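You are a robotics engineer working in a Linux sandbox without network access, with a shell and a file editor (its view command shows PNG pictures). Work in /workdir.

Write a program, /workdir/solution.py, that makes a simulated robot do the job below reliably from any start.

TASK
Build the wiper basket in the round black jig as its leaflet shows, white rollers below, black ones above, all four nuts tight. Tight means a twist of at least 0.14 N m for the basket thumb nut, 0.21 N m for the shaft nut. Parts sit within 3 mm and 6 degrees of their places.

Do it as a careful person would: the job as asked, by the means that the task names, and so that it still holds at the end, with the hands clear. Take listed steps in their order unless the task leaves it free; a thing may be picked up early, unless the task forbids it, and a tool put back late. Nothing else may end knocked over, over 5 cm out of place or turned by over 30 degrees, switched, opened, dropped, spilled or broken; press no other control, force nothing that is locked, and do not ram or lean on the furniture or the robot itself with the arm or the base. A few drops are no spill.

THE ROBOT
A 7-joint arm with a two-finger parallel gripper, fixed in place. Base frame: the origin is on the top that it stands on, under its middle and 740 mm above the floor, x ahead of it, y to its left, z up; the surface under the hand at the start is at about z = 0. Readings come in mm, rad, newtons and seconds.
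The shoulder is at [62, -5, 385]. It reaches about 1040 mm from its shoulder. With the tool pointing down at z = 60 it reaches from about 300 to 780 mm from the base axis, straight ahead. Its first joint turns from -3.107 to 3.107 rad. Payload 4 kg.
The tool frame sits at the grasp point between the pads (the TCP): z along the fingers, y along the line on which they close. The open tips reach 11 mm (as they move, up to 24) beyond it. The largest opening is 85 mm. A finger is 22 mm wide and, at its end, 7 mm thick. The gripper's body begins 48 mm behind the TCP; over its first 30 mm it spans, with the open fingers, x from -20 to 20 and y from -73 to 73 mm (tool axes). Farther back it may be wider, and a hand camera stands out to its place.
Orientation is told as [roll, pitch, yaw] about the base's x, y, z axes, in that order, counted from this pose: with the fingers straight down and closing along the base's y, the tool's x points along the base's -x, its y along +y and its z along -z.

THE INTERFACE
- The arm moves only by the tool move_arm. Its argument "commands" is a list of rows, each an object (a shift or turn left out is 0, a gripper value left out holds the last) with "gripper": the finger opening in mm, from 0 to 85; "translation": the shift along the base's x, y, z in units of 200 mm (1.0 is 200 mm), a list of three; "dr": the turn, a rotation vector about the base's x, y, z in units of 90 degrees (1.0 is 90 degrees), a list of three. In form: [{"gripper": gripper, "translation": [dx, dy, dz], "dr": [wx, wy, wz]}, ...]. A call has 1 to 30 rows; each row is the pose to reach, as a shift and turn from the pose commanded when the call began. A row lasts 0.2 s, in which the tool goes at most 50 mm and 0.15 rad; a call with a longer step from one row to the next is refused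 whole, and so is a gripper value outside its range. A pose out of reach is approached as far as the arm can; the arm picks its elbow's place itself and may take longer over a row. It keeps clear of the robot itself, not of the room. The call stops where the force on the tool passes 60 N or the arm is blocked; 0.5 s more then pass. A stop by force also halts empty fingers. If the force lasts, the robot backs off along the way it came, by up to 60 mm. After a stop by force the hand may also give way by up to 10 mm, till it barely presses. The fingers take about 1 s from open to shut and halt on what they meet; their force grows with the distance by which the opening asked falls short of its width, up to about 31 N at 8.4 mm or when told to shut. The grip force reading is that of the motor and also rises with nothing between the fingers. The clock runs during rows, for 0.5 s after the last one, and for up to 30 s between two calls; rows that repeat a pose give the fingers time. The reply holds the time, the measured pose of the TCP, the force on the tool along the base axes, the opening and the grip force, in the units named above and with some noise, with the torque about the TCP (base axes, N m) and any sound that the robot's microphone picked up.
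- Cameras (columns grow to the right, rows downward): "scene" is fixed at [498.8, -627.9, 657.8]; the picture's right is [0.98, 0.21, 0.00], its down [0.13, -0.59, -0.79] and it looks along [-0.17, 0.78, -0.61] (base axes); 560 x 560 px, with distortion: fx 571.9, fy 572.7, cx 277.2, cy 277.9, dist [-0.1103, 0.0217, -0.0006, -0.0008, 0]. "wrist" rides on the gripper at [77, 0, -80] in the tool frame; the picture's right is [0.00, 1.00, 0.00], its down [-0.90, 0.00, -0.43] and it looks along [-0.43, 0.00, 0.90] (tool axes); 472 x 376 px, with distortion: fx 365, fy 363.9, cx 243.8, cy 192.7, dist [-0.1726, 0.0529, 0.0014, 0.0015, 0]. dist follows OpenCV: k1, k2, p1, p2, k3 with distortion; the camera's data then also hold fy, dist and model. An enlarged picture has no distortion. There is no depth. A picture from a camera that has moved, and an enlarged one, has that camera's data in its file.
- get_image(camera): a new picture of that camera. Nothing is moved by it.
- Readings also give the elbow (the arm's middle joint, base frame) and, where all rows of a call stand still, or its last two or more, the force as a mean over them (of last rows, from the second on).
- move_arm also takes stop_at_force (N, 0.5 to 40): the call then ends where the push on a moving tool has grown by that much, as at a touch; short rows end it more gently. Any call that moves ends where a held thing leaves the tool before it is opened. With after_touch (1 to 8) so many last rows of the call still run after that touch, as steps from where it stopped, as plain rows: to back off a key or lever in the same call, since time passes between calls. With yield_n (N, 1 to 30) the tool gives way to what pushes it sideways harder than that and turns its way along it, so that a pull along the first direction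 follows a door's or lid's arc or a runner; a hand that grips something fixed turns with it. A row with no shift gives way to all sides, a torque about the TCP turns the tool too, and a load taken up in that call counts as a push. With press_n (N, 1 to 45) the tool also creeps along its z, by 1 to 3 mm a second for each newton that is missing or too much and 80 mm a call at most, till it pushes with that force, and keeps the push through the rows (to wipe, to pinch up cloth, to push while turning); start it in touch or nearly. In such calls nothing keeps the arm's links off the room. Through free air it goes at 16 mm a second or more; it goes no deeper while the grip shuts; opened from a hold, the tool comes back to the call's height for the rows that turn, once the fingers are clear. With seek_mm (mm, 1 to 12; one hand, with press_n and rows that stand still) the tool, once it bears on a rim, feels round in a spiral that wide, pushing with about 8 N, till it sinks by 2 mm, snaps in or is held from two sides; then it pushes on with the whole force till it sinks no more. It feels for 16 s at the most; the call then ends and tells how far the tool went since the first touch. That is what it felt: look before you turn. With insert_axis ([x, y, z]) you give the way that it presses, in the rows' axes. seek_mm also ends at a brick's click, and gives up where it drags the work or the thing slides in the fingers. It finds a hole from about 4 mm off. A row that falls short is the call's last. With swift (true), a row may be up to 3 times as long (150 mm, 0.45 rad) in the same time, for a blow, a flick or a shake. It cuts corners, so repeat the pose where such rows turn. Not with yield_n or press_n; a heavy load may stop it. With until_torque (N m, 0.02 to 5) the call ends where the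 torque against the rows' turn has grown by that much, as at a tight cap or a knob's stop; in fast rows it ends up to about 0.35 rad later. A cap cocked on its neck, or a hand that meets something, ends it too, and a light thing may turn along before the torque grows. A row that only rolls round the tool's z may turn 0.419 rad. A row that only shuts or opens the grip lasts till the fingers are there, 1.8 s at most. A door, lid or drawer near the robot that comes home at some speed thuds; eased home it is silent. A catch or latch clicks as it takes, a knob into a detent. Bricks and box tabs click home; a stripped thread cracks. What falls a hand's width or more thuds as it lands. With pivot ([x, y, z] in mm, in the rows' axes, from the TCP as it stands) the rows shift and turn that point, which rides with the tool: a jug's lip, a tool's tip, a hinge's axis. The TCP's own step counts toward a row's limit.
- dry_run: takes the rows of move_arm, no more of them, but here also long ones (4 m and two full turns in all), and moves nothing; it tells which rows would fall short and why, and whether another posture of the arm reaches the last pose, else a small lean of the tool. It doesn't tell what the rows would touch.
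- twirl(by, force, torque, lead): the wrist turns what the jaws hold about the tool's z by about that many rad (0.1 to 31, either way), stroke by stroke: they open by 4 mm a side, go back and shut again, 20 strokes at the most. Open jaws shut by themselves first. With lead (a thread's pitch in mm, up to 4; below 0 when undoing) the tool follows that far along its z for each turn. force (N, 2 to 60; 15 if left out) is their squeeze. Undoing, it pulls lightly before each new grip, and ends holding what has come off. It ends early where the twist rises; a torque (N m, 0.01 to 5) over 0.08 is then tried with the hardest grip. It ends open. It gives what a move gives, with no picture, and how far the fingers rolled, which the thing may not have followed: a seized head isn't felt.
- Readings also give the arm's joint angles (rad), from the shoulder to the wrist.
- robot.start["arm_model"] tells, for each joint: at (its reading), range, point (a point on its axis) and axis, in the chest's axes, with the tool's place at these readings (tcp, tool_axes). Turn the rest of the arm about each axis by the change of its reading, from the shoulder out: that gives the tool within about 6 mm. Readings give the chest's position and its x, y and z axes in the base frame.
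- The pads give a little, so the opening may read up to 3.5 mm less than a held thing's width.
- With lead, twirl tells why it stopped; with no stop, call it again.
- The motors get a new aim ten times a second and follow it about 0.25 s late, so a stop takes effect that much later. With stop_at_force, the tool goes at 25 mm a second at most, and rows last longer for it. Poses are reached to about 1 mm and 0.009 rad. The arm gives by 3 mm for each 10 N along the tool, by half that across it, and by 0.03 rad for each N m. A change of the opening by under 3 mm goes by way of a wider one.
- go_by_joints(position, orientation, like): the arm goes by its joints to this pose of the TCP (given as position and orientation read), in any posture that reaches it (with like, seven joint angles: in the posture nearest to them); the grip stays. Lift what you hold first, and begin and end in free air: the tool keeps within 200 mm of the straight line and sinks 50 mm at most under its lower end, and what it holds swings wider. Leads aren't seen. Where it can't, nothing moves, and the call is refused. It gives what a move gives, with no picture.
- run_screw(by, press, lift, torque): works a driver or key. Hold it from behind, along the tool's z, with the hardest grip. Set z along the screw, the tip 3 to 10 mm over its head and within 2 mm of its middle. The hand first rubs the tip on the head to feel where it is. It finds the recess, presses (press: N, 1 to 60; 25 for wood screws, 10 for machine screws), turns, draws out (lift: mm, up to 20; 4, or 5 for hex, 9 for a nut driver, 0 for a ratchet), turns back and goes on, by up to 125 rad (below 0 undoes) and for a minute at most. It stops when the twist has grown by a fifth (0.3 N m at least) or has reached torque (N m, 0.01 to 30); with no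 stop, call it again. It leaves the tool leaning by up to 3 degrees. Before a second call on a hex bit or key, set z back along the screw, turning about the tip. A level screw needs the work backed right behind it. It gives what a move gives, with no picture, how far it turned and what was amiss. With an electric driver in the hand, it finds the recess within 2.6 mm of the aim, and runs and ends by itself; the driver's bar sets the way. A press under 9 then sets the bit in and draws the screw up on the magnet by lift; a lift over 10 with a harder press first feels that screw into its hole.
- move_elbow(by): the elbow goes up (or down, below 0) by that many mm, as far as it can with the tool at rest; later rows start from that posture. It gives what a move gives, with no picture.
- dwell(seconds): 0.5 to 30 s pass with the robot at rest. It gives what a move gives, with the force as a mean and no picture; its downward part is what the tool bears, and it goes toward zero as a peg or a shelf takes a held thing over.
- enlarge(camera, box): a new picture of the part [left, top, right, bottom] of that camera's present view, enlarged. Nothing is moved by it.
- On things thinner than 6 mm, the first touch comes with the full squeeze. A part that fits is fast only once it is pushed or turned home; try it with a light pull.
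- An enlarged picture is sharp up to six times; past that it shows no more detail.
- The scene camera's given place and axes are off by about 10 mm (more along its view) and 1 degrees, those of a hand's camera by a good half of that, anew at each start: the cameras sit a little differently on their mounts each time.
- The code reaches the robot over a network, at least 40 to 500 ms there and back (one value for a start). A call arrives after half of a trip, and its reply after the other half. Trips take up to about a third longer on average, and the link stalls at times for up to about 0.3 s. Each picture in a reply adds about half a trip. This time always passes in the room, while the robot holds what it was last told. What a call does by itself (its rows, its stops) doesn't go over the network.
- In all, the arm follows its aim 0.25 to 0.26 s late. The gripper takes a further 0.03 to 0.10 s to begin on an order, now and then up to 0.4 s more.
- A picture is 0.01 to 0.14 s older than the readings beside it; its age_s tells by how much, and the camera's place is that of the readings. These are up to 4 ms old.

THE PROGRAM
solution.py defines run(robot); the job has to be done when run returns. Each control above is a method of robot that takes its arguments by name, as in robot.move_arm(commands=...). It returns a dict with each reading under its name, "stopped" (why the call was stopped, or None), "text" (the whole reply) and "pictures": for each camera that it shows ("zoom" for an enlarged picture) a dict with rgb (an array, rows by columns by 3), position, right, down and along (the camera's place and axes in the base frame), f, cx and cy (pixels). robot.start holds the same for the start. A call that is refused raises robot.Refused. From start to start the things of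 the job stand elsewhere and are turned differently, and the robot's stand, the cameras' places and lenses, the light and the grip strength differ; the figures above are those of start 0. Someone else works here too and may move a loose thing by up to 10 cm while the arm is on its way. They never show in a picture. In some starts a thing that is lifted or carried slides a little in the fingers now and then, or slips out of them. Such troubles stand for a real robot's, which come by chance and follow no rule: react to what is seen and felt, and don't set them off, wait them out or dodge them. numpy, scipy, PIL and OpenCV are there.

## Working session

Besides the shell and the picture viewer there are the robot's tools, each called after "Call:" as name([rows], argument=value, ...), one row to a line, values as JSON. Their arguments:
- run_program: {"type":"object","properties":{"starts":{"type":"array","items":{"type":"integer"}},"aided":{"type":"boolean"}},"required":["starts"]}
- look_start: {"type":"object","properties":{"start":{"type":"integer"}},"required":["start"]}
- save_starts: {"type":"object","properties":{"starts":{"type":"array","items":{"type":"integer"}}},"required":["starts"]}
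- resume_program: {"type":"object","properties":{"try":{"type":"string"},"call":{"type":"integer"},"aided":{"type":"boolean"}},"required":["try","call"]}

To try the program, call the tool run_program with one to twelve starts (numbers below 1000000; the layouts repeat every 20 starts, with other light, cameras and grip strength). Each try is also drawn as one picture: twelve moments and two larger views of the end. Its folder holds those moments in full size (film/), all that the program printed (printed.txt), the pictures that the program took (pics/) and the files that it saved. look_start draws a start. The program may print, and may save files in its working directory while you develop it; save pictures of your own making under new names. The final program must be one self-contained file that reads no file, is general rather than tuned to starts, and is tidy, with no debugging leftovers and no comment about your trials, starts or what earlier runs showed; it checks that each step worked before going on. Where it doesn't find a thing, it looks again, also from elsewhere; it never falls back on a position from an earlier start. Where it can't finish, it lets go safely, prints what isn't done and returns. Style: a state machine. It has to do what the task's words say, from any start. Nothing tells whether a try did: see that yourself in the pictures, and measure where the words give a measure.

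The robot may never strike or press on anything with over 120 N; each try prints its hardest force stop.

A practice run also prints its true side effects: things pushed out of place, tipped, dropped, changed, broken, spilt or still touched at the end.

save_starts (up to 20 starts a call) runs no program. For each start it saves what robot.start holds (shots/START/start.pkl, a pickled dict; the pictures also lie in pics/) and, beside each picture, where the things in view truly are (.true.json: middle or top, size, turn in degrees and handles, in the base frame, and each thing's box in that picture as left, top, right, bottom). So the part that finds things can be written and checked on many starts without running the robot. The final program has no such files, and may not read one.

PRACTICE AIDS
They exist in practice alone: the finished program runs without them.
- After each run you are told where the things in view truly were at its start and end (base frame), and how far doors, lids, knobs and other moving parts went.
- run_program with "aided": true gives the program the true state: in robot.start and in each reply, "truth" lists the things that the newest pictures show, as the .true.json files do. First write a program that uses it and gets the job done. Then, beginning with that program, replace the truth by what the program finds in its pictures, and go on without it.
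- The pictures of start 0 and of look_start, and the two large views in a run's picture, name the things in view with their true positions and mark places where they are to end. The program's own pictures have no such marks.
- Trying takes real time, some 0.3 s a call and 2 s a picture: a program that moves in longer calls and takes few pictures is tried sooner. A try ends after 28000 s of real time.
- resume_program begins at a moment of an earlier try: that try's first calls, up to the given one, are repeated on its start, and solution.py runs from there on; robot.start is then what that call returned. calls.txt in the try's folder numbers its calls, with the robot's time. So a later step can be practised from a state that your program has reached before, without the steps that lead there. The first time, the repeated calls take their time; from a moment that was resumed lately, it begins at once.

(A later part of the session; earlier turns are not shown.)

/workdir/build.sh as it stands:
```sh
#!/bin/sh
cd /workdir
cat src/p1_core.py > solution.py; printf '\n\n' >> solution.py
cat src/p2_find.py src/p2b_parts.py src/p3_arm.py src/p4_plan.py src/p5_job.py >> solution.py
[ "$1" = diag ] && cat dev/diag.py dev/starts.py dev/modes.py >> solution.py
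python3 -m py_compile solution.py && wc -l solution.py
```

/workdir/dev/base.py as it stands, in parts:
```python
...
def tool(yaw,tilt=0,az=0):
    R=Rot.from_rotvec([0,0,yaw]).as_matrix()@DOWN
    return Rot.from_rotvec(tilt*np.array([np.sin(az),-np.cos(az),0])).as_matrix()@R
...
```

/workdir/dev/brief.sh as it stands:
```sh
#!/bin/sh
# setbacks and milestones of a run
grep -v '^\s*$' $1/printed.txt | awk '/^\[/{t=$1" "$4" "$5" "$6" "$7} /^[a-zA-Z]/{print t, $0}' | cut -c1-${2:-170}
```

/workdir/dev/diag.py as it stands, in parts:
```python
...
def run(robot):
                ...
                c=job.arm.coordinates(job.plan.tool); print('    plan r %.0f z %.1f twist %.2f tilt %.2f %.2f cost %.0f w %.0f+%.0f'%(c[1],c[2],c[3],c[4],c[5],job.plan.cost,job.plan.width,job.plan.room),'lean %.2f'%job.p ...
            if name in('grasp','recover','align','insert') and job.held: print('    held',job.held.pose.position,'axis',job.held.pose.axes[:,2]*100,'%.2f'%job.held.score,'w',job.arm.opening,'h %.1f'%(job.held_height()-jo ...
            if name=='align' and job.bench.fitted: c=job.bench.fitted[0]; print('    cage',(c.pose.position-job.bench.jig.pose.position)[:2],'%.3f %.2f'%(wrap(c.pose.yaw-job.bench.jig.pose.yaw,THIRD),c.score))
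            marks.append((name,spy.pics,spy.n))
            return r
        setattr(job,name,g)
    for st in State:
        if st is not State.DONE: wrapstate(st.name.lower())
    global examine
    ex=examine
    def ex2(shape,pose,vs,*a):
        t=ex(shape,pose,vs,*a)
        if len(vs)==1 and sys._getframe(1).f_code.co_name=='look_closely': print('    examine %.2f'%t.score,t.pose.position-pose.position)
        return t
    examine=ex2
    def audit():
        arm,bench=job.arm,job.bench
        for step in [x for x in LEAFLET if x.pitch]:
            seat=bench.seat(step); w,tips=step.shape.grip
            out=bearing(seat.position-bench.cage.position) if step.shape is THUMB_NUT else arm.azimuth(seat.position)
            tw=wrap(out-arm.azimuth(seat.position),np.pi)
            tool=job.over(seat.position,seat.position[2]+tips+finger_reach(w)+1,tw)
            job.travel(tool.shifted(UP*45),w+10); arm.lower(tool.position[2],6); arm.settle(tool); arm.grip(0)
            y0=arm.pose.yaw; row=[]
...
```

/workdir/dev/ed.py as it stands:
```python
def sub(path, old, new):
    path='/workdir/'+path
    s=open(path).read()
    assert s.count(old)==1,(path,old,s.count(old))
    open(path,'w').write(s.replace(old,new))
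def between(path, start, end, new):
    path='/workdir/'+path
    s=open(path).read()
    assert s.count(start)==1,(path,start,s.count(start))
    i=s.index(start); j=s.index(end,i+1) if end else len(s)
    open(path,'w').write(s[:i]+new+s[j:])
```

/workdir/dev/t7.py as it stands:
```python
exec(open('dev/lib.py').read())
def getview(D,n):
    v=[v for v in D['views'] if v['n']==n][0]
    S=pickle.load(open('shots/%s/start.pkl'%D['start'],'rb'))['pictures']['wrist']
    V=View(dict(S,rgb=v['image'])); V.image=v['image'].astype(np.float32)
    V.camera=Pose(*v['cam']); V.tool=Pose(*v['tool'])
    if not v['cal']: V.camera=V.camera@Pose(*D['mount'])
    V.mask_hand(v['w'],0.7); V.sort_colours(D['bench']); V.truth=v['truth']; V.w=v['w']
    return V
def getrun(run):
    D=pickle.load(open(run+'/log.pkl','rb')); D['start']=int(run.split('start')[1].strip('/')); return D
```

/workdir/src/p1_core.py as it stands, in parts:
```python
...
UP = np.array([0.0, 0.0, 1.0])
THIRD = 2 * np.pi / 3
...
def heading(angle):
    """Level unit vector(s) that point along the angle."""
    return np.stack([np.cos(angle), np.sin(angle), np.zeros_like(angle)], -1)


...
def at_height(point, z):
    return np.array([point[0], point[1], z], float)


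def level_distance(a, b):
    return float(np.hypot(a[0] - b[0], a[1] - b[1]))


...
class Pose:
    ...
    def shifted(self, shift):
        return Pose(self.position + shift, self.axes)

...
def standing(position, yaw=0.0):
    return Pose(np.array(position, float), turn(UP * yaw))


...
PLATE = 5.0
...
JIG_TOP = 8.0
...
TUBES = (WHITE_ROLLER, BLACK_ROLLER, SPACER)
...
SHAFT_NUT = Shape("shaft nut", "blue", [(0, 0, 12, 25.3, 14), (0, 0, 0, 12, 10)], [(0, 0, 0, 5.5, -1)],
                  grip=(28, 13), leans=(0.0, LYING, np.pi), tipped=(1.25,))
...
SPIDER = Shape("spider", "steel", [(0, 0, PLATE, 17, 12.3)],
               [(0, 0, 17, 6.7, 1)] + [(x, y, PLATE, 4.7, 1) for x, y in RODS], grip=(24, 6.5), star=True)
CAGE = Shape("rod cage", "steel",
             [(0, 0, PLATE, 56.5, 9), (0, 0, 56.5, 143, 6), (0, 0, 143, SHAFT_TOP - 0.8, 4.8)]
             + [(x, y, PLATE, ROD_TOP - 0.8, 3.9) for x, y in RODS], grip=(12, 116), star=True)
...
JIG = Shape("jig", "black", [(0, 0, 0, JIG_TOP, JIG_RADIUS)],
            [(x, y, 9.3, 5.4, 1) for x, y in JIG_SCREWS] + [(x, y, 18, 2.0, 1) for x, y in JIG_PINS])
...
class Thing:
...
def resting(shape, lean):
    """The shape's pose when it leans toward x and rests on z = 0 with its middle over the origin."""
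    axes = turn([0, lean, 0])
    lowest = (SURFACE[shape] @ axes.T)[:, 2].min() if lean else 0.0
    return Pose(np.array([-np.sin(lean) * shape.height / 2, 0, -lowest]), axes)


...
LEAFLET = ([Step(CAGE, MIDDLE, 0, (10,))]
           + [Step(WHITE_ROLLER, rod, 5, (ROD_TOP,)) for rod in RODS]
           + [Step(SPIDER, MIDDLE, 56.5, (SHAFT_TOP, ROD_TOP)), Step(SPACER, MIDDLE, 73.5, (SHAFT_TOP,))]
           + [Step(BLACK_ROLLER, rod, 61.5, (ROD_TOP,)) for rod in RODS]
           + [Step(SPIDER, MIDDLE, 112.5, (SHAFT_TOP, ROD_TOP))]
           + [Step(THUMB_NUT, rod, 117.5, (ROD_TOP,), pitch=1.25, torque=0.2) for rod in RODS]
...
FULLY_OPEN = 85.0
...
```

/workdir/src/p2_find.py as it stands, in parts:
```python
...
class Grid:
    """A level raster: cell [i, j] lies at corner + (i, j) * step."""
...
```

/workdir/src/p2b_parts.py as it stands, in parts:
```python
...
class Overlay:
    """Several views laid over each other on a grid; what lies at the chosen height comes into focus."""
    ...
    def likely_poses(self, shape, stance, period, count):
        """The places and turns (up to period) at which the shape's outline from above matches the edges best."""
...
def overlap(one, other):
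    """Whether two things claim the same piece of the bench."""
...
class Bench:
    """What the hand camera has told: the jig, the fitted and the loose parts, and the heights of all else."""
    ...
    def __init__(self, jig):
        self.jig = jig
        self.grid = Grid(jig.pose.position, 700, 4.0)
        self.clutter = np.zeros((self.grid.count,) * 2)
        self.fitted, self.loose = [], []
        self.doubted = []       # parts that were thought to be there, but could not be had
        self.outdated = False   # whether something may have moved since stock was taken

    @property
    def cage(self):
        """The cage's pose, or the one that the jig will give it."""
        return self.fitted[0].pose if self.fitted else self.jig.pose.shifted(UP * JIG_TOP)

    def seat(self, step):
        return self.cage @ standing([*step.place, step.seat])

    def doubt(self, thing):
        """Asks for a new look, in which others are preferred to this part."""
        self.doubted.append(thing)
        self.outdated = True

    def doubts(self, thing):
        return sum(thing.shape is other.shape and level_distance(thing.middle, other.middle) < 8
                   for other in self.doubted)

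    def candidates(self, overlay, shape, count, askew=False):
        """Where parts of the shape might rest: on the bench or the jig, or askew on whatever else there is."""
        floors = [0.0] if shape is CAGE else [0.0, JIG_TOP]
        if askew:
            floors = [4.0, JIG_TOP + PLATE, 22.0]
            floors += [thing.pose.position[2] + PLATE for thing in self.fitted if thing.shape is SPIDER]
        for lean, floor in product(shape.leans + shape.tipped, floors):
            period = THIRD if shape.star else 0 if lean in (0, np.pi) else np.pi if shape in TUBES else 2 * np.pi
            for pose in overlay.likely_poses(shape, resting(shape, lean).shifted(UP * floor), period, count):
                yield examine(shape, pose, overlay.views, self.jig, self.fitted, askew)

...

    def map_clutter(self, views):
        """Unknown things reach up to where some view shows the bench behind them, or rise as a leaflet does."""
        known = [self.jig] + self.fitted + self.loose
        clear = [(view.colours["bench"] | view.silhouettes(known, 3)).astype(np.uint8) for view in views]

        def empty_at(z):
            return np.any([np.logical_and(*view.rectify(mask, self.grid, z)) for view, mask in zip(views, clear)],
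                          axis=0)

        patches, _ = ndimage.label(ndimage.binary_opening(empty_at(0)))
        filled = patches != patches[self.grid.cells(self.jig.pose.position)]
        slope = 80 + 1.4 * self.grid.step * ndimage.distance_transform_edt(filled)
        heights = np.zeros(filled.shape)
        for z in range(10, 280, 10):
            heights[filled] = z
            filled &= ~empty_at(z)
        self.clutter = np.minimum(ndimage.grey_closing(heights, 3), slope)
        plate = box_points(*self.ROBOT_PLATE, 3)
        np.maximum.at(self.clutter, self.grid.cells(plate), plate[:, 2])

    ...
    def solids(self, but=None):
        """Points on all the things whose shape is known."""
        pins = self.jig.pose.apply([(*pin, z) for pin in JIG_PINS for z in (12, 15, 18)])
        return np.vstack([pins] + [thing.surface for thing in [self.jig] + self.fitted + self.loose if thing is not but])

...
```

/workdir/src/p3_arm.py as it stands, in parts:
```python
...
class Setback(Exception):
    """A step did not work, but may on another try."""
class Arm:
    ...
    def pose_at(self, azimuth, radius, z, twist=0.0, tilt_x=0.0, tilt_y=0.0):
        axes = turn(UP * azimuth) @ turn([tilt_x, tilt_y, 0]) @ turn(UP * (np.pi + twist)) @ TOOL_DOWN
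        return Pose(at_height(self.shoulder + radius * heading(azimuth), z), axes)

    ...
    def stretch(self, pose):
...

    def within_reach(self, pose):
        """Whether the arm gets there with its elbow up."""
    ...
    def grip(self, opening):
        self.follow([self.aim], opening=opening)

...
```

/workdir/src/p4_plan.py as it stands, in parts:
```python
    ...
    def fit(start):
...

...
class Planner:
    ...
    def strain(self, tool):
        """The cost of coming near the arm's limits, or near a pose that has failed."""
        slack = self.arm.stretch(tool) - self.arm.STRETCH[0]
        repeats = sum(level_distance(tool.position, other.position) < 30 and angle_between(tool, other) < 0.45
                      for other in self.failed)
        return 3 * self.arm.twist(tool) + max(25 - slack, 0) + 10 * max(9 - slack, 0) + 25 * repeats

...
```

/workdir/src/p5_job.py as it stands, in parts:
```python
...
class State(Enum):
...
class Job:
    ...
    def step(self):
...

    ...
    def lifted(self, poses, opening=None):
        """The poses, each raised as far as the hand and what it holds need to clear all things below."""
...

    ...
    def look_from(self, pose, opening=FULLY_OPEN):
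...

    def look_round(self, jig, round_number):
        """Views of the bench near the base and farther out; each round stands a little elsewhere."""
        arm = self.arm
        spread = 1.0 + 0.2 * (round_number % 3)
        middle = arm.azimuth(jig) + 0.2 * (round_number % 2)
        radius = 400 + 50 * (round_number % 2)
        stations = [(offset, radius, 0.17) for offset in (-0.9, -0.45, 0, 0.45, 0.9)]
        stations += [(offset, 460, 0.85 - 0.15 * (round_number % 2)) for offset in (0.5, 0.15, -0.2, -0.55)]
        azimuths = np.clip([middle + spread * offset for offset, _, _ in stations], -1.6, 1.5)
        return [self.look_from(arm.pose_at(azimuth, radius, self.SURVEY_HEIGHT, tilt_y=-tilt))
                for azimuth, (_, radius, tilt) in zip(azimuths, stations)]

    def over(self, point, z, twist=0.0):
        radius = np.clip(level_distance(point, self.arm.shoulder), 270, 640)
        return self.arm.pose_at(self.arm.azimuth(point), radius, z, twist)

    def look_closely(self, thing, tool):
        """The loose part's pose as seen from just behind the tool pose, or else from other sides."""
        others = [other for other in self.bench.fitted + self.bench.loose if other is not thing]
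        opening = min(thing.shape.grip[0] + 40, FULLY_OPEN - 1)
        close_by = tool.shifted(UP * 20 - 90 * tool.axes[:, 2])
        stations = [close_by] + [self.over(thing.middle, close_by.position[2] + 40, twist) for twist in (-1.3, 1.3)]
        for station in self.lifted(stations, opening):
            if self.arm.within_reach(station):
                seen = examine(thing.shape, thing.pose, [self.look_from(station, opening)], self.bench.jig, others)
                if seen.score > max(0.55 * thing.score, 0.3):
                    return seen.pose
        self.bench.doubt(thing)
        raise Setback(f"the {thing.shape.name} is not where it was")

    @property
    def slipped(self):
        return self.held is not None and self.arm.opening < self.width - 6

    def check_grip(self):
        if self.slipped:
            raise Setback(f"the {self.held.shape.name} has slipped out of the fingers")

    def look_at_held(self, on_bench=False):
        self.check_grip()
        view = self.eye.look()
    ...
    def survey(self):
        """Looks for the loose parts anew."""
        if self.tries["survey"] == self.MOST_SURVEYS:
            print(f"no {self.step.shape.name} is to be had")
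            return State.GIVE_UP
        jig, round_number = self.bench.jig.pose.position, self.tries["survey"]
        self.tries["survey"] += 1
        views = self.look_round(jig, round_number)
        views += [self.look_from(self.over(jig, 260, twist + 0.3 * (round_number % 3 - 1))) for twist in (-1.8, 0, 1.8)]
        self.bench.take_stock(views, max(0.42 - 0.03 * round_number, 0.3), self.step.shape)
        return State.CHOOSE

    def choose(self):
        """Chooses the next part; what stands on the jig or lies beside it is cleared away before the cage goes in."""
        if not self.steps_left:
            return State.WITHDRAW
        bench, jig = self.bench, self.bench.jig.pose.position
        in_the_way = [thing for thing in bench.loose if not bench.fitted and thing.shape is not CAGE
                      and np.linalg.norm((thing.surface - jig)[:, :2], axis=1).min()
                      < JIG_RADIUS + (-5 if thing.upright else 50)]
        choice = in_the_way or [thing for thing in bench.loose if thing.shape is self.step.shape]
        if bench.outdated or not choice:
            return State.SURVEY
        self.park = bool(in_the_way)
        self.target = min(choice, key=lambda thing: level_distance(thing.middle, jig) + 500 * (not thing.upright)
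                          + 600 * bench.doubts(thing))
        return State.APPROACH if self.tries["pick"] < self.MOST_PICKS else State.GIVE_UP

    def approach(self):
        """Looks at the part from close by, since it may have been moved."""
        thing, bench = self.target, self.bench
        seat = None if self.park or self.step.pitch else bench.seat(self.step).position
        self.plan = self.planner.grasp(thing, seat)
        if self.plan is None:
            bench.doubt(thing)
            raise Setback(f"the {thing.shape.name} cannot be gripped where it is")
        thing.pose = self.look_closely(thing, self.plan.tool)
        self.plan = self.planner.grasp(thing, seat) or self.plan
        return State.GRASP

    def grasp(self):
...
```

```bash
cd /workdir && grep -v '^\s*$' runs/017_start4/printed.txt | awk '/fitted: spreader/{f=1} f' | cut -c1-220 | grep -v elbow | head -120
```

```text
fitted: spreader dish
[1410s real 1862 call 700 pic 185] choose
    shaft nut [603.99 337.02  12.79] lean 0.00 
[1410s real 1862 call 700 pic 185] approach
    examine 0.59 [-0.21 -0.15 -0.  ]
    plan r 643 z 38.3 twist 0.63 tilt -0.14 0.19 cost 30 w 28+18  [[603.0, 337.0, 13.0], 0]
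[1419s real 1880 call 704 pic 186] grasp
      move 8 [605.6, 340.1, 36.8] [0.2, -0.1, 0.8] 45.9  []
    held [ 3.21  0.2  38.58] axis [-23.83  -0.05 -97.12] 0.85 w 27.7 
[1436s real 1892 call 710 pic 187] judge_grip
[1436s real 1892 call 710 pic 187] set_down
      move 3 [581.9, 377.1, 38.4] [0.7, 0.4, 1.4] 27.7 stopped in row 6: the force on the tool changed by []
    plan r 643 z 38.2 twist -0.10 tilt 0.03 0.24 cost -48 w 28+10 lean 0.00 
[1446s real 1905 call 717 pic 188] choose
    shaft nut [576.76 373.68  12.65] lean 0.00 
[1446s real 1905 call 717 pic 188] approach
    examine 0.74 [ 1.42  0.56 -0.01]
    plan r 639 z 36.2 twist 0.00 tilt 0.00 0.00 cost 3 w 28+18  [[578.0, 375.0, 13.0], 0]
[1449s real 1912 call 721 pic 189] grasp
      move 8 [577.5, 374.5, 36.4] [0.8, 0.6, 0.2] 46.3  []
    held [-0.72  0.19 36.21] axis [  -0.38   -0.01 -100.  ] 0.90 w 27.5 
[1458s real 1921 call 726 pic 190] judge_grip
    plan r 603 z 187.7 twist 0.13 tilt -0.00 0.00 cost 0 w 28+10  
[1458s real 1922 call 727 pic 190] align
align: dropped on purpose
[1465s real 1931 call 730 pic 190] recover
the shaft nut has fallen
[1467s real 1933 call 732 pic 190] choose
[1467s real 1933 call 732 pic 190] survey
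[1511s real 2021 call 757 pic 202] choose
[1511s real 2021 call 757 pic 202] survey
[1585s real 2131 call 783 pic 214] choose
[1585s real 2131 call 783 pic 214] survey
    shaft n 0.44 [938 224  13] lean1.25
[1665s real 2244 call 810 pic 226] choose
    shaft nut [938.32 224.42  13.47] lean 1.25 
[1665s real 2244 call 810 pic 226] approach
    examine 0.17 [-0.05 -0.34  0.  ]
    examine 0.00 [0. 0. 0.]
    examine 0.00 [0. 0. 0.]
approach: the shaft nut is not where it was
[1712s real 2281 call 817 pic 229] recover
[1713s real 2282 call 818 pic 229] choose
[1713s real 2282 call 818 pic 229] survey
[1754s real 2362 call 842 pic 241] choose
[1754s real 2362 call 842 pic 241] survey
    shaft n 0.44 [928 223  15] lean0.12
[1832s real 2465 call 868 pic 253] choose
    shaft nut [927.77 222.64  15.02] lean 0.12 
[1832s real 2465 call 868 pic 253] approach
    examine 0.35 [-0.28  2.06 -0.  ]
    plan r 887 z 37.8 twist -0.64 tilt -0.57 -0.77 cost 66 w 28+18  [[936.0, 221.0, 14.0], 73]
[1870s real 2494 call 873 pic 254] grasp
      move 8 [917.9, 229.7, 36.1] [-0.1, -0.3, 0.4] 46.4  []
grasp: the fingers shut to 0 mm, not on the shaft nut
[1880s real 2501 call 878 pic 254] recover
[1881s real 2503 call 879 pic 254] choose
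[1881s real 2503 call 879 pic 254] survey
[1927s real 2587 call 904 pic 266] choose
[1927s real 2587 call 904 pic 266] survey
    shaft n 0.63 [947 215  14] lean1.25
[2005s real 2691 call 931 pic 278] choose
    shaft nut [946.91 214.62  13.51] lean 1.25 
[2005s real 2691 call 931 pic 278] approach
    examine 0.46 [ 1.05 -0.97 -0.01]
    plan r 902 z 25.2 twist -0.14 tilt -0.12 -0.89 cost 236 w 25+18  [[947.0, 214.0, 13.0], 73]
[2040s real 2719 call 935 pic 279] grasp
      move 8 [936.5, 216.8, 25.1] [0.0, 0.0, 0.3] 43.0  []
    held [-0.08 12.18 14.45] axis [   0.43 -100.     -0.68] 0.90 w 26.1 
[2053s real 2734 call 941 pic 280] judge_grip
[2053s real 2734 call 941 pic 280] set_down
      move 3 [576.6, 373.9, 29.8] [-0.9, -0.1, -0.1] 26.1 stopped in row 6: the force on the tool changed by []
    plan r 637 z 28.3 twist 0.16 tilt -0.01 -0.00 cost 475 w 25+10 lean 1.57 
[2067s real 2764 call 949 pic 281] choose
    shaft nut [576.23 374.12  13.89] lean 1.57 
[2067s real 2764 call 949 pic 281] approach
    examine 0.32 [-1.51 -0.9  -0.  ]
    examine 0.25 [ 0.33 -0.24 -0.  ]
    examine 0.34 [-0.91 -1.21  0.  ]
    plan r 632 z 25.7 twist -1.40 tilt -0.83 -0.14 cost 14 w 28+18  [[573.0, 371.0, 14.0], 90]
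[2082s real 2782 call 957 pic 284] grasp
      move 8 [563.3, 383.9, 24.9] [0.4, 0.5, -0.2] 45.8  []
    held [13.24  0.11 29.43] axis [-75.45  -0.02 -65.63] 0.86 w 27.5 
[2098s real 2798 call 964 pic 285] judge_grip
[2098s real 2798 call 964 pic 285] set_down
      move 3 [550.1, 377.6, 28.4] [0.8, -1.1, 0.0] 27.5 stopped in row 6: the force on the tool changed by []
    plan r 618 z 27.5 twist -0.13 tilt -0.10 -0.71 cost 416 w 28+10 lean 1.57 
[2111s real 2819 call 972 pic 286] choose
    shaft nut [564.52 385.91  14.  ] lean 1.57 
[2111s real 2819 call 972 pic 286] approach
    examine 0.44 [-1.21 -1.01 -0.01]
    plan r 617 z 25.7 twist -0.14 tilt -0.12 -0.83 cost 14 w 28+18  [[563.0, 385.0, 14.0], 90]
[2114s real 2826 call 976 pic 287] grasp
      move 8 [548.4, 375.7, 25.6] [0.7, 0.5, -0.6] 46.3  []
    held [10.15  0.09 28.93] axis [-67.73   0.01 -73.57] 0.78 w 27.3 
[2123s real 2836 call 981 pic 288] judge_grip
[2123s real 2836 call 981 pic 288] set_down
      move 3 [545.1, 384.5, 29.8] [-1.7, -0.2, 0.9] 27.3 stopped in row 6: the force on the tool changed by []
    plan r 619 z 28.2 twist 1.42 tilt -0.74 0.11 cost -54 w 28+10 lean 0.00 
[2136s real 2857 call 988 pic 289] choose
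    shaft nut [551.89 373.    12.65] lean 0.00 
[2136s real 2857 call 988 pic 289] approach
    examine 0.32 [ 0.34 -1.49 -0.  ]
    examine 0.34 [ 0.05 -0.12 -0.  ]
    plan r 617 z 36.2 twist -0.00 tilt 0.00 0.00 cost 3 w 28+18  [[553.0, 371.0, 13.0], 0]
[2146s real 2872 call 994 pic 291] grasp
      move 8 [552.0, 372.3, 36.3] [-0.3, -0.4, 0.1] 46.4  []
    held [-1.84  0.22 36.59] axis [  -0.31    0.02 -100.  ] 0.88 w 27.9 
[2156s real 2884 call 999 pic 292] judge_grip
    plan r 605 z 188.1 twist 0.13 tilt -0.00 0.00 cost 0 w 28+10  
[2156s real 2885 call 1000 pic 292] align
    held [-1.8   0.21 36.56] axis [  -0.56    0.06 -100.  ] 0.88 w 27.9 
    cage [-0.02  0.  ] 0.004 0.57
[2168s real 2902 call 1009 pic 293] insert
      move 5 [616.5, 234.2, 196.6] [-2.4, -0.7, -0.3] 27.9 stopped in row 3: the force on the tool changed by []
    held [-1.71  0.23 36.42] axis [ -1.08   0.04 -99.99] 0.88 w 27.9 h -2.8
[2169s real 2907 call 1011 pic 294] tighten
      twirl 3.002 [616.9, 234.5, 196.2] [0.7, -0.6, 0.3] [0.02, 0.02, -0.03] 41.1 None []
fitted: shaft nut
[2187s real 2944 call 1016 pic 294] choose
```

```bash
cd /workdir && cp -r src src_bak_017 && cat > /tmp/e1.py <<'EOF'
exec(open('/workdir/dev/ed.py').read())
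between('src/p2b_parts.py','    def candidates(self','    def map_clutter','''    def others(self, thing):
        return [other for other in self.fitted + self.loose if other is not thing]

    def candidates(self, overlay, shape, count, askew=False):
        """Where parts of the shape might rest: on the bench or the jig, or askew on whatever else there is."""
        floors = [0.0] if shape is CAGE else [0.0, JIG_TOP]
        if askew:
            floors = [4.0, JIG_TOP + PLATE, 22.0]
            floors += [thing.pose.position[2] + PLATE for thing in self.fitted if thing.shape is SPIDER]
        for lean, floor in product(shape.leans + shape.tipped, floors):
            period = THIRD if shape.star else 0 if lean in (0, np.pi) else np.pi if shape in TUBES else 2 * np.pi
            for pose in overlay.likely_poses(shape, resting(shape, lean).shifted(UP * floor), period, count):
                thing = examine(shape, pose, overlay.views, self.jig, self.fitted, askew)
                yield Thing(shape, thing.pose, thing.score * 0.85 ** askew)

    def take_stock(self, views, least_score=0.45, sought=None):
        """Finds the parts that are not fitted yet, the sought kind more thoroughly, then maps all else."""
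        wanted = Counter(step.shape for step in LEAFLET[len(self.fitted):])
        overlay = Overlay(views, Grid(self.jig.pose.position, 560, 1.5))
        found = [thing for shape, count in wanted.items() for thing in self.candidates(overlay, shape, count + 3)]
        if sought:
            found += self.candidates(overlay, sought, wanted[sought] + 3, askew=True)
        self.loose = []
        for thing in sorted(found, key=lambda thing: thing.score * 0.85 ** self.doubts(thing), reverse=True):
            if (thing.score > least_score and wanted[thing.shape]
                    and not any(overlap(thing, other) for other in self.others(thing))):
                wanted[thing.shape] -= 1
                self.loose.append(thing)
        self.map_clutter(views)
        self.outdated = False

    def check(self, thing, views):
        """The loose part as the views show it, if it is within a few mm of where it is thought to be."""
        starts = [thing.pose] + [thing.pose.shifted(4 * heading(k * THIRD / 2)) for k in range(6)]
        fits = [examine(thing.shape, pose, views, self.jig, self.others(thing)) for pose in starts]
        return max(fits, key=lambda fit: fit.score + 0.03 * (fit is fits[0]))

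    def seek(self, thing, views):
        """The loose part as the views show it, wherever it may have gone within a hand's width."""
        overlay = Overlay(views, Grid(thing.middle, 115 + 2 * thing.shape.radius, 1.2))
        found = [fit for askew in (False, True) for fit in self.candidates(overlay, thing.shape, 3, askew)
                 if not any(overlap(fit, other) for other in self.others(thing))]
        return max([self.check(thing, views)] + found, key=lambda fit: fit.score)

''')
sub('src/p2b_parts.py','''        return np.vstack([pins] + [thing.surface for thing in [self.jig] + self.fitted + self.loose if thing is not but])''','''        return np.vstack([pins] + [thing.surface for thing in [self.jig] + self.others(but)])''')
between('src/p5_job.py','    def look_round(','    @property\n    def slipped','''    def look_round(self, jig, round_number):
        """Views of the bench near the base and farther out; each round stands a little elsewhere."""
        arm, odd = self.arm, round_number % 2
        spread = 1.0 + 0.2 * (round_number % 3)
        stations = [(offset, 400 + 50 * odd, 0.17) for offset in (-0.9, -0.45, 0, 0.45, 0.9)]
        stations += [(offset, 460, 0.85 - 0.15 * odd) for offset in (0.5, 0.15, -0.2, -0.55)]
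        if round_number:
            stations += [(offset, 660, 0.85) for offset in (-0.55, -0.33, -0.11, 0.11, 0.33)]
        azimuths = np.clip([arm.azimuth(jig) + 0.2 * odd + spread * offset for offset, _, _ in stations], -1.6, 1.5)
        return [self.look_from(arm.pose_at(azimuth, radius, self.SURVEY_HEIGHT, tilt_y=-tilt))
                for azimuth, (_, radius, tilt) in zip(azimuths, stations)]

    def over(self, point, z, twist=0.0):
        radius = np.clip(level_distance(point, self.arm.shoulder), 270, 640)
        return self.arm.pose_at(self.arm.azimuth(point), radius, z, twist)

    def look_from_first(self, stations, opening):
        """A view from the first of the stations that the arm can reach, or none."""
        stations = [station for station in self.lifted(stations, opening) if self.arm.within_reach(station)]
        return [self.look_from(station, opening) for station in stations[:1]]

    def look_closely(self, thing, tool):
        """Places the loose part anew from just behind the tool pose; if in doubt, it is sought from two sides."""
        opening = min(thing.shape.grip[0] + 40, FULLY_OPEN - 1)
        views = self.look_from_first([tool.shifted(UP * 20 - 90 * tool.axes[:, 2])], opening)
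        seen = self.bench.check(thing, views)
        if seen.score < 0.5:
            for twist in (-1.3, 1.3):
                slanted = [self.arm.pose_at(self.arm.azimuth(thing.middle), 0, 0, twist, tilt_y=-tilt).axes
                           for tilt in (0, 0.3, -0.3, 0.6, 0.9)]
                views += self.look_from_first([Pose(thing.middle - 140 * axes[:, 2], axes) for axes in slanted], opening)
            seen = self.bench.seek(thing, views) if views else thing
        if seen.score < 0.36:
            self.bench.doubt(thing)
            raise Setback(f"the {thing.shape.name} is not where it was")
        thing.pose, thing.score = seen.pose, seen.score

    def plan_grasp(self):
        seat = None if self.park or self.step.pitch else self.bench.seat(self.step).position
        self.plan = self.planner.grasp(self.target, seat)
        if self.plan is None:
            self.bench.doubt(self.target)
            raise Setback(f"the {self.target.shape.name} cannot be gripped where it is")

''')
between('src/p5_job.py','        thing, bench = self.target, self.bench\n        seat = None','        return State.GRASP','''        self.plan_grasp()
        self.look_closely(self.target, self.plan.tool)
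        self.plan_grasp()
''')
sub('src/p5_job.py','max(0.42 - 0.03 * round_number, 0.3)','max(0.38 - 0.03 * round_number, 0.27)')
sub('src/p5_job.py','''        in_the_way = [thing for thing in bench.loose if not bench.fitted and thing.shape is not CAGE
                      and np.linalg.norm''','''        in_the_way = [thing for thing in bench.loose
                      if not bench.fitted and thing.shape is not CAGE and bench.doubts(thing) < 3
                      and np.linalg.norm''')
sub('src/p4_plan.py','''        slack = self.arm.stretch(tool) - self.arm.STRETCH[0]
''','''        folded, stretched = np.abs(self.arm.stretch(tool) - np.array(self.arm.STRETCH))
''')
sub('src/p4_plan.py','''        return 3 * self.arm.twist(tool) + max(25 - slack, 0) + 10 * max(9 - slack, 0) + 25 * repeats''','''        return 3 * self.arm.twist(tool) + max(25 - min(folded, stretched), 0) + 10 * max(9 - folded, 0) + 25 * repeats''')
sub('dev/diag.py','''    global examine
    ex=examine
    def ex2(shape,pose,vs,*a):
        t=ex(shape,pose,vs,*a)
        if len(vs)==1 and sys._getframe(1).f_code.co_name=='look_closely': print('    examine %.2f'%t.score,t.pose.position-pose.position)
        return t
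    examine=ex2
''','''    def spyfit(name):
        f=getattr(Bench,name)
        def g(b,thing,vs):
            t=f(b,thing,vs); print('    %s %d views %.2f'%(name,len(vs),t.score),t.middle-thing.middle,'lean %.2f'%t.pose.lean); return t
        setattr(Bench,name,g)
    spyfit('check'); spyfit('seek')
''')
EOF
python3 /tmp/e1.py && ./build.sh diag && cat dev/t10.py | head -40; grep -h examine runs/016*/printed.txt runs/017*/printed.txt | awk '{print $2}' | sort -n | tr '\n' ' '
```

```text
1811 solution.py
exec(open('dev/mock.py').read())
D=getrun('runs/016_start1')
def show(job,p):
    if p is None: print('   none'); return
    print('   plan',job.arm.coordinates(p.tool).round(2),'cost %.0f w %.0f room %.0f'%(p.cost,p.width,p.room), 'lean %.2f'%p.part.lean if p.part else '')
for first in (48,59,70):
    V=[getview(D,n) for n in range(first,first+11)]
    job=Job(MockRobot(1)); b=job.bench=Bench(Thing(JIG,Pose(*D['jig']))); job.planner=Planner(job.arm,b)
    b.fitted=[Thing(CAGE,b.cage)]
    for s in LEAFLET[1:3]: b.fitted.append(Thing(s.shape,b.seat(s)))
    t0=time.time(); b.take_stock(V,WHITE_ROLLER); print('stock',time.time()-t0)
    print(' | '.join('%s %.2f %s%s'%(x.shape.name[:7],x.score,x.middle.round().astype(int),' lean%.2f'%x.pose.lean if x.pose.lean>.06 else '') for x in b.loose))
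for t in [x for x in b.loose if not x.upright]:
    for k in range(4):
        print(t.shape.name,t.middle,t.pose.axes[:,2])
        t0=time.time(); p=job.planner.grasp(t,None); show(job,p); 
        b.loose.remove(t); held=pinched(t,p.tool,p.width); job.arm.reading=dict(job.arm.reading,position=p.tool.position); job.arm.aim=p.tool
        t1=time.time(); q=job.planner.parking(held,p.width); show(job,q); print('   times',t1-t0,time.time()-t1)
        t=Thing(t.shape,q.part); b.loose.append(t)
        if t.upright: break
0.00 0.00 0.17 0.25 0.32 0.32 0.34 0.34 0.35 0.44 0.46 0.49 0.55 0.57 0.58 0.59 0.59 0.59 0.60 0.60 0.61 0.61 0.62 0.62 0.62 0.63 0.64 0.64 0.66 0.66 0.66 0.67 0.68 0.68 0.68 0.68 0.69 0.69 0.69 0.69 0.69 0.70 0.70 0.70 0.70 0.71 0.72 0.72 0.72 0.72 0.72 0.72 0.72 0.73 0.73 0.73 0.73 0.73 0.74 0.74 0.74 0.74 0.74 0.75 0.75 0.75 0.75 0.76 0.76 0.76 0.77 0.77 0.77 0.77 0.78 0.78 0.79 0.79 0.79 0.79 0.80 0.80 0.80 0.81 0.82 
```

```bash
cd /workdir && grep -n "def seek\|def check\|def look_from_first\|def plan_grasp\|folded" src/*.py && cat > dev/t13.py <<'EOF'
exec(open('dev/t7.py').read())
D=getrun('runs/017_start4')
b=Bench(Thing(JIG,Pose(*D['jig'])))
b.fitted=[Thing(CAGE,b.cage)]
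for s in LEAFLET[1:14]: b.fitted.append(Thing(s.shape,b.seat(s)))
def truth(V):
    return [(x['centre'],x['tilt']) for v in V for x in (v.truth or []) if x['name']=='shaft nut'][:1]
def at(mid,lean,yaw=0): 
    return Thing(SHAFT_NUT,standing(at_height(mid,0),yaw)@resting(SHAFT_NUT,lean),0.5)
st=[s for s in D['stocks'] if s['loose'] and s['pic']>200]
cases=[([227],Thing(SHAFT_NUT,Pose(*st[0]['loose'][0][1:3]))),([254],Thing(SHAFT_NUT,Pose(*st[1]['loose'][0][1:3]))),([279],Thing(SHAFT_NUT,Pose(*st[2]['loose'][0][1:3]))),
 ([290],at((551.9,373),0)),([290,291],at((551.9,373),0)),([282,283,284],at((576,374),0)),([282,283,284],at((620,320),0))]
for ns,t in cases:
    V=[getview(D,n) for n in ns]; b.loose=[t]
    t0=time.time(); c=b.check(t,V); t1=time.time(); s=b.seek(t,V); t2=time.time()
    print(ns,truth(V),'check %.2f'%c.score,c.middle,'%.2f'%c.pose.lean,'seek %.2f'%s.score,s.middle,'%.2f'%s.pose.lean,'%.1f %.1f'%(t1-t0,t2-t1))
EOF
python3 dev/t13.py
```

```text
src/p2b_parts.py:170:    def check(self, thing, views):
src/p2b_parts.py:176:    def seek(self, thing, views):
src/p4_plan.py:107:        folded, stretched = np.abs(self.arm.stretch(tool) - np.array(self.arm.STRETCH))
src/p4_plan.py:110:        return 3 * self.arm.twist(tool) + max(25 - min(folded, stretched), 0) + 10 * max(9 - folded, 0) + 25 * repeats
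src/p5_job.py:111:    def look_from_first(self, stations, opening):
src/p5_job.py:132:    def plan_grasp(self):
src/p5_job.py:143:    def check_grip(self):
[227] [([936.0, 221.0, 14.0], 73)] check 0.16 [938.325 224.071  13.47 ] 1.25 seek 0.48 [937.266 220.72   13.462] 1.25 0.3 5.8
[254] [([936.0, 221.0, 14.0], 73)] check 0.32 [927.295 224.712  15.016] 0.12 seek 0.53 [937.073 221.336  13.467] 1.25 0.3 5.4
[279] [([947.0, 214.0, 13.0], 73)] check 0.46 [947.776 213.633  13.505] 1.25 seek 0.47 [947.096 213.986  15.942] 1.32 0.3 6.7
[290] [([553.0, 371.0, 13.0], 0)] check 0.78 [552.973 370.055  12.64 ] 0.00 seek 0.79 [552.961 370.073  12.64 ] 0.00 0.5 5.7
[290, 291] [([553.0, 371.0, 13.0], 0)] check 0.78 [553.162 370.428  12.698] 0.00 seek 0.79 [553.145 370.443  12.696] 0.00 0.7 10.3
[282, 283, 284] [([573.0, 371.0, 14.0], 90)] check 0.38 [572.938 371.755  12.614] 0.00 seek 0.59 [573.45  370.789  14.036] 1.57 0.9 13.9
[282, 283, 284] [([573.0, 371.0, 14.0], 90)] check 0.00 [619.775 319.716  12.65 ] 0.00 seek 0.60 [573.448 370.789  14.039] 1.57 1.0 13.9
```

```bash
cd /workdir && cat > dev/modes.py <<'EOF'
DEFAULT=dict(quick=True)
MODES={}
EOF
./build.sh diag
```

```text
1811 solution.py
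```

Call:
run_program(starts=[3,18,13,14], aided=true)

```text
start 3: the program ran to its end; ended at 882 s after 447 calls; force stops 0; side effects: none; picture: runs/018_start3/film.png
truly, at the start (base frame, mm): rod cage middle [702.0, 237.0, 77.0], turned -59.0 degrees; steel spider middle [527.0, 361.0, 9.0], turned -141.0 degrees; steel spider middle [617.0, 108.0, 9.0], turned 101.0 degrees; white wiper roller middle [269.0, -173.0, 25.0], turned -70.0 degrees; white wiper roller middle [198.0, -3.0, 25.0], turned 163.0 degrees; white wiper roller middle [423.0, 123.0, 33.0], turned -102.0 degrees; black wiper roller middle [474.0, 148.0, 33.0], turned -152.0 degrees; black wiper roller middle [221.0, 222.0, 25.0], turned -131.0 degrees; black wiper roller middle [317.0, 28.0, 25.0], turned -139.0 degrees; spacer tube middle [455.0, -8.0, 19.0], turned 75.0 degrees; spreader dish middle [533.0, 7.0, 7.0], turned -48.0 degrees; basket thumb nut middle [344.0, 267.0, 8.0], turned -12.0 degrees; basket thumb nut middle [337.0, -22.0, 8.0], turned -47.0 degrees; basket thumb nut middle [539.0, 246.0, 8.0], turned 112.0 degrees; shaft nut middle [334.0, 81.0, 13.0], turned 43.0 degrees; wiper basket leaflet middle [674.0, -114.0, 133.0], turned -134.0 degrees
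truly, at the end (base frame, mm): rod cage middle [441.0, 139.0, 85.0], turned -15.0 degrees; steel spider middle [447.0, 119.0, 129.0], turned -135.0 degrees; steel spider middle [427.0, 126.0, 73.0], turned 105.0 degrees; white wiper roller middle [393.0, 116.0, 38.0], turned -6.0 degrees; white wiper roller middle [451.0, 175.0, 38.0], turned -147.0 degrees; white wiper roller middle [472.0, 95.0, 38.0], turned -132.0 degrees; black wiper roller middle [472.0, 95.0, 94.0], turned 161.0 degrees; black wiper roller middle [392.0, 116.0, 94.0], turned -167.0 degrees; black wiper roller middle [451.0, 175.0, 94.0], turned -171.0 degrees; spacer tube middle [438.0, 128.0, 101.0], turned 83.0 degrees; spreader dish middle [439.0, 128.0, 144.0], turned -40.0 degrees; basket thumb nut middle [451.0, 174.0, 140.0], turned -145.0 degrees; basket thumb nut middle [392.0, 116.0, 140.0], turned 44.0 degrees; basket thumb nut middle [472.0, 94.0, 140.0], turned -134.0 degrees; shaft nut middle [438.0, 128.0, 173.0], turned 92.0 degrees; roller peg stand middle [364.0, -102.0, 11.0], turned -135.0 degrees

start 18: the program ran to its end; ended at 1068 s after 517 calls; force stops 0; side effects: none; picture: runs/018_start18/film.png
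truly, at the start (base frame, mm): rod cage middle [728.0, 365.0, 77.0], turned -98.0 degrees; steel spider middle [485.0, 404.0, 9.0], turned 130.0 degrees; steel spider middle [612.0, 264.0, 9.0], turned 93.0 degrees; white wiper roller middle [337.0, -127.0, 25.0], turned -115.0 degrees; white wiper roller middle [348.0, 330.0, 25.0], turned 164.0 degrees; white wiper roller middle [496.0, 92.0, 12.0], turned 146.0 degrees; black wiper roller middle [472.0, 167.0, 33.0], turned -122.0 degrees; black wiper roller middle [418.0, -4.0, 33.0], turned -98.0 degrees; black wiper roller middle [321.0, 148.0, 25.0], turned 169.0 degrees; spacer tube middle [409.0, -81.0, 19.0], turned -137.0 degrees; spreader dish middle [551.0, 87.0, 7.0], turned -143.0 degrees; basket thumb nut middle [375.0, 245.0, 8.0], turned 39.0 degrees; basket thumb nut middle [668.0, 150.0, 8.0], turned -38.0 degrees; basket thumb nut middle [282.0, 76.0, 8.0], turned -48.0 degrees; shaft nut middle [233.0, 61.0, 13.0], turned -43.0 degrees; wiper basket leaflet middle [709.0, -4.0, 133.0], turned -137.0 degrees
truly, at the end (base frame, mm): rod cage middle [482.0, 225.0, 85.0], turned -136.0 degrees; steel spider middle [463.0, 231.0, 73.0], turned 104.0 degrees; steel spider middle [463.0, 231.0, 129.0], turned 105.0 degrees; white wiper roller middle [428.0, 222.0, 38.0], turned -55.0 degrees; white wiper roller middle [488.0, 280.0, 38.0], turned 156.0 degrees; white wiper roller middle [508.0, 199.0, 38.0], turned -104.0 degrees; black wiper roller middle [508.0, 199.0, 94.0], turned -162.0 degrees; black wiper roller middle [428.0, 222.0, 94.0], turned -56.0 degrees; black wiper roller middle [488.0, 281.0, 94.0], turned -176.0 degrees; spacer tube middle [474.0, 234.0, 101.0], turned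 -178.0 degrees; spreader dish middle [474.0, 234.0, 144.0], turned -137.0 degrees; basket thumb nut middle [508.0, 199.0, 140.0], turned 167.0 degrees; basket thumb nut middle [487.0, 280.0, 140.0], turned 85.0 degrees; basket thumb nut middle [428.0, 222.0, 140.0], turned 128.0 degrees; shaft nut middle [474.0, 234.0, 173.0], turned 156.0 degrees; roller peg stand middle [402.0, 46.0, 11.0], turned -125.0 degrees

start 13: the program ran to its end; ended at 1266 s after 689 calls; force stops 0; side effects: none; picture: runs/018_start13/film.png
truly, at the start (base frame, mm): rod cage middle [852.0, 343.0, 77.0], turned -103.0 degrees; steel spider middle [486.0, 407.0, 9.0], turned -118.0 degrees; steel spider middle [757.0, 218.0, 9.0], turned 47.0 degrees; white wiper roller middle [526.0, -94.0, 25.0], turned -145.0 degrees; white wiper roller middle [338.0, 252.0, 25.0], turned -150.0 degrees; white wiper roller middle [523.0, 135.0, 12.0], turned 166.0 degrees; black wiper roller middle [420.0, 128.0, 25.0], turned 45.0 degrees; black wiper roller middle [451.0, 95.0, 25.0], turned 26.0 degrees; black wiper roller middle [615.0, 346.0, 25.0], turned 64.0 degrees; spacer tube middle [433.0, -112.0, 19.0], turned 70.0 degrees; spreader dish middle [589.0, 71.0, 7.0], turned -156.0 degrees; basket thumb nut middle [292.0, 100.0, 8.0], turned 49.0 degrees; basket thumb nut middle [666.0, 299.0, 8.0], turned -169.0 degrees; basket thumb nut middle [340.0, 11.0, 8.0], turned -104.0 degrees; shaft nut middle [324.0, 320.0, 13.0], turned 85.0 degrees; lint-free wipe carton middle [562.0, -279.0, 40.0], turned -141.0 degrees
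truly, at the end (base frame, mm): rod cage middle [553.0, 225.0, 85.0], turned -135.0 degrees; steel spider middle [553.0, 225.0, 73.0], turned -135.0 degrees; steel spider middle [757.0, 218.0, 9.0], turned 47.0 degrees; white wiper roller middle [498.0, 221.0, 38.0], turned -136.0 degrees; white wiper roller middle [557.0, 279.0, 38.0], turned -166.0 degrees; white wiper roller middle [578.0, 200.0, 38.0], turned -102.0 degrees; black wiper roller middle [557.0, 280.0, 93.0], turned 119.0 degrees; black wiper roller middle [557.0, 281.0, 143.0], turned 136.0 degrees; black wiper roller middle [579.0, 199.0, 95.0], turned 28.0 degrees; spacer tube middle [545.0, 234.0, 101.0], turned 105.0 degrees; spreader dish middle [589.0, 71.0, 7.0], turned -156.0 degrees; basket thumb nut middle [292.0, 100.0, 8.0], turned 49.0 degrees; basket thumb nut middle [666.0, 299.0, 8.0], turned -169.0 degrees; basket thumb nut middle [340.0, 11.0, 8.0], turned -104.0 degrees; shaft nut middle [324.0, 320.0, 13.0], turned 85.0 degrees; roller peg stand middle [470.0, 4.0, 11.0], turned -135.0 degrees

start 14: the program ran to its end; ended at 776 s after 440 calls; force stops 0; side effects: none; picture: runs/018_start14/film.png
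truly, at the start (base frame, mm): rod cage middle [788.0, 198.0, 77.0], turned -132.0 degrees; steel spider middle [646.0, 155.0, 9.0], turned -37.0 degrees; steel spider middle [383.0, 184.0, 9.0], turned 121.0 degrees; white wiper roller middle [470.0, 94.0, 33.0], turned 155.0 degrees; white wiper roller middle [500.0, -42.0, 25.0], turned -104.0 degrees; white wiper roller middle [587.0, 95.0, 25.0], turned 157.0 degrees; black wiper roller middle [641.0, 41.0, 25.0], turned 81.0 degrees; black wiper roller middle [226.0, -36.0, 25.0], turned -6.0 degrees; black wiper roller middle [254.0, 24.0, 25.0], turned -81.0 degrees; spacer tube middle [458.0, -12.0, 19.0], turned 62.0 degrees; spreader dish middle [348.0, -30.0, 7.0], turned 67.0 degrees; basket thumb nut middle [536.0, -11.0, 8.0], turned 14.0 degrees; basket thumb nut middle [544.0, 172.0, 8.0], turned -47.0 degrees; basket thumb nut middle [166.0, -103.0, 8.0], turned -161.0 degrees; shaft nut middle [295.0, 126.0, 13.0], turned 67.0 degrees; wiper basket leaflet middle [703.0, -161.0, 133.0], turned -135.0 degrees
truly, at the end (base frame, mm): rod cage middle [482.0, 83.0, 85.0], turned -135.0 degrees; steel spider middle [477.0, 102.0, 129.0], turned -15.0 degrees; steel spider middle [463.0, 88.0, 73.0], turned 105.0 degrees; white wiper roller middle [428.0, 79.0, 38.0], turned 113.0 degrees; white wiper roller middle [487.0, 137.0, 38.0], turned -58.0 degrees; white wiper roller middle [508.0, 57.0, 38.0], turned 162.0 degrees; black wiper roller middle [508.0, 57.0, 94.0], turned 60.0 degrees; black wiper roller middle [428.0, 79.0, 94.0], turned -111.0 degrees; black wiper roller middle [487.0, 137.0, 94.0], turned -58.0 degrees; spreader dish middle [474.0, 91.0, 144.0], turned 87.0 degrees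; basket thumb nut middle [508.0, 57.0, 140.0], turned -172.0 degrees; basket thumb nut middle [487.0, 138.0, 140.0], turned -171.0 degrees; basket thumb nut middle [428.0, 79.0, 140.0], turned 69.0 degrees; shaft nut middle [474.0, 91.0, 173.0], turned -119.0 degrees; roller peg stand middle [400.0, -138.0, 11.0], turned -135.0 degrees; wiper basket leaflet middle [703.0, -161.0, 133.0], turned -135.0 degrees
```

```bash
cd /workdir; for s in 3 18 14 13; do echo == $s; dev/brief.sh runs/018_start$s | grep -v 'fitted:'; done
```

```text
== 3
 mode 3 {'quick': True}
[880s call 446 pic 101] The basket is built and all four nuts are tight.
== 18
 mode 18 {'quick': True}
[335s call 160 pic 40] grasp: the fingers shut to 0 mm, not on the spider
[1066s call 516 pic 115] The basket is built and all four nuts are tight.
== 14
 mode 14 {'quick': True}
[774s call 439 pic 95] The basket is built and all four nuts are tight.
== 13
 mode 13 {'quick': True}
[83s call 37 pic 14] grasp: the hand met something on its way down to the white roller
[514s call 285 pic 67] confirm: the arm did not get there (out of reach)
[550s call 310 pic 71] confirm: the arm did not get there (out of reach)
[556s call 315 pic 72] survey: the arm did not get there (out of reach)
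[578s call 327 pic 76] survey: the arm did not get there (out of reach)
[601s call 340 pic 80] survey: the arm did not get there (out of reach)
[700s call 399 pic 101] approach: the black roller cannot be gripped where it is
[791s call 460 pic 118] approach: the black roller is not where it was
[907s call 505 pic 138] approach: the black roller cannot be gripped where it is
[998s call 568 pic 155] approach: the black roller is not where it was
[1105s call 611 pic 175] approach: the black roller cannot be gripped where it is
[1200s call 674 pic 192] approach: the black roller is not where it was
[1260s call 688 pic 195] no black roller is to be had
[1260s call 688 pic 195] Not done: black roller, black roller, spider, thumb nut, thumb nut, thumb nut, spreader dish, shaft nut
```

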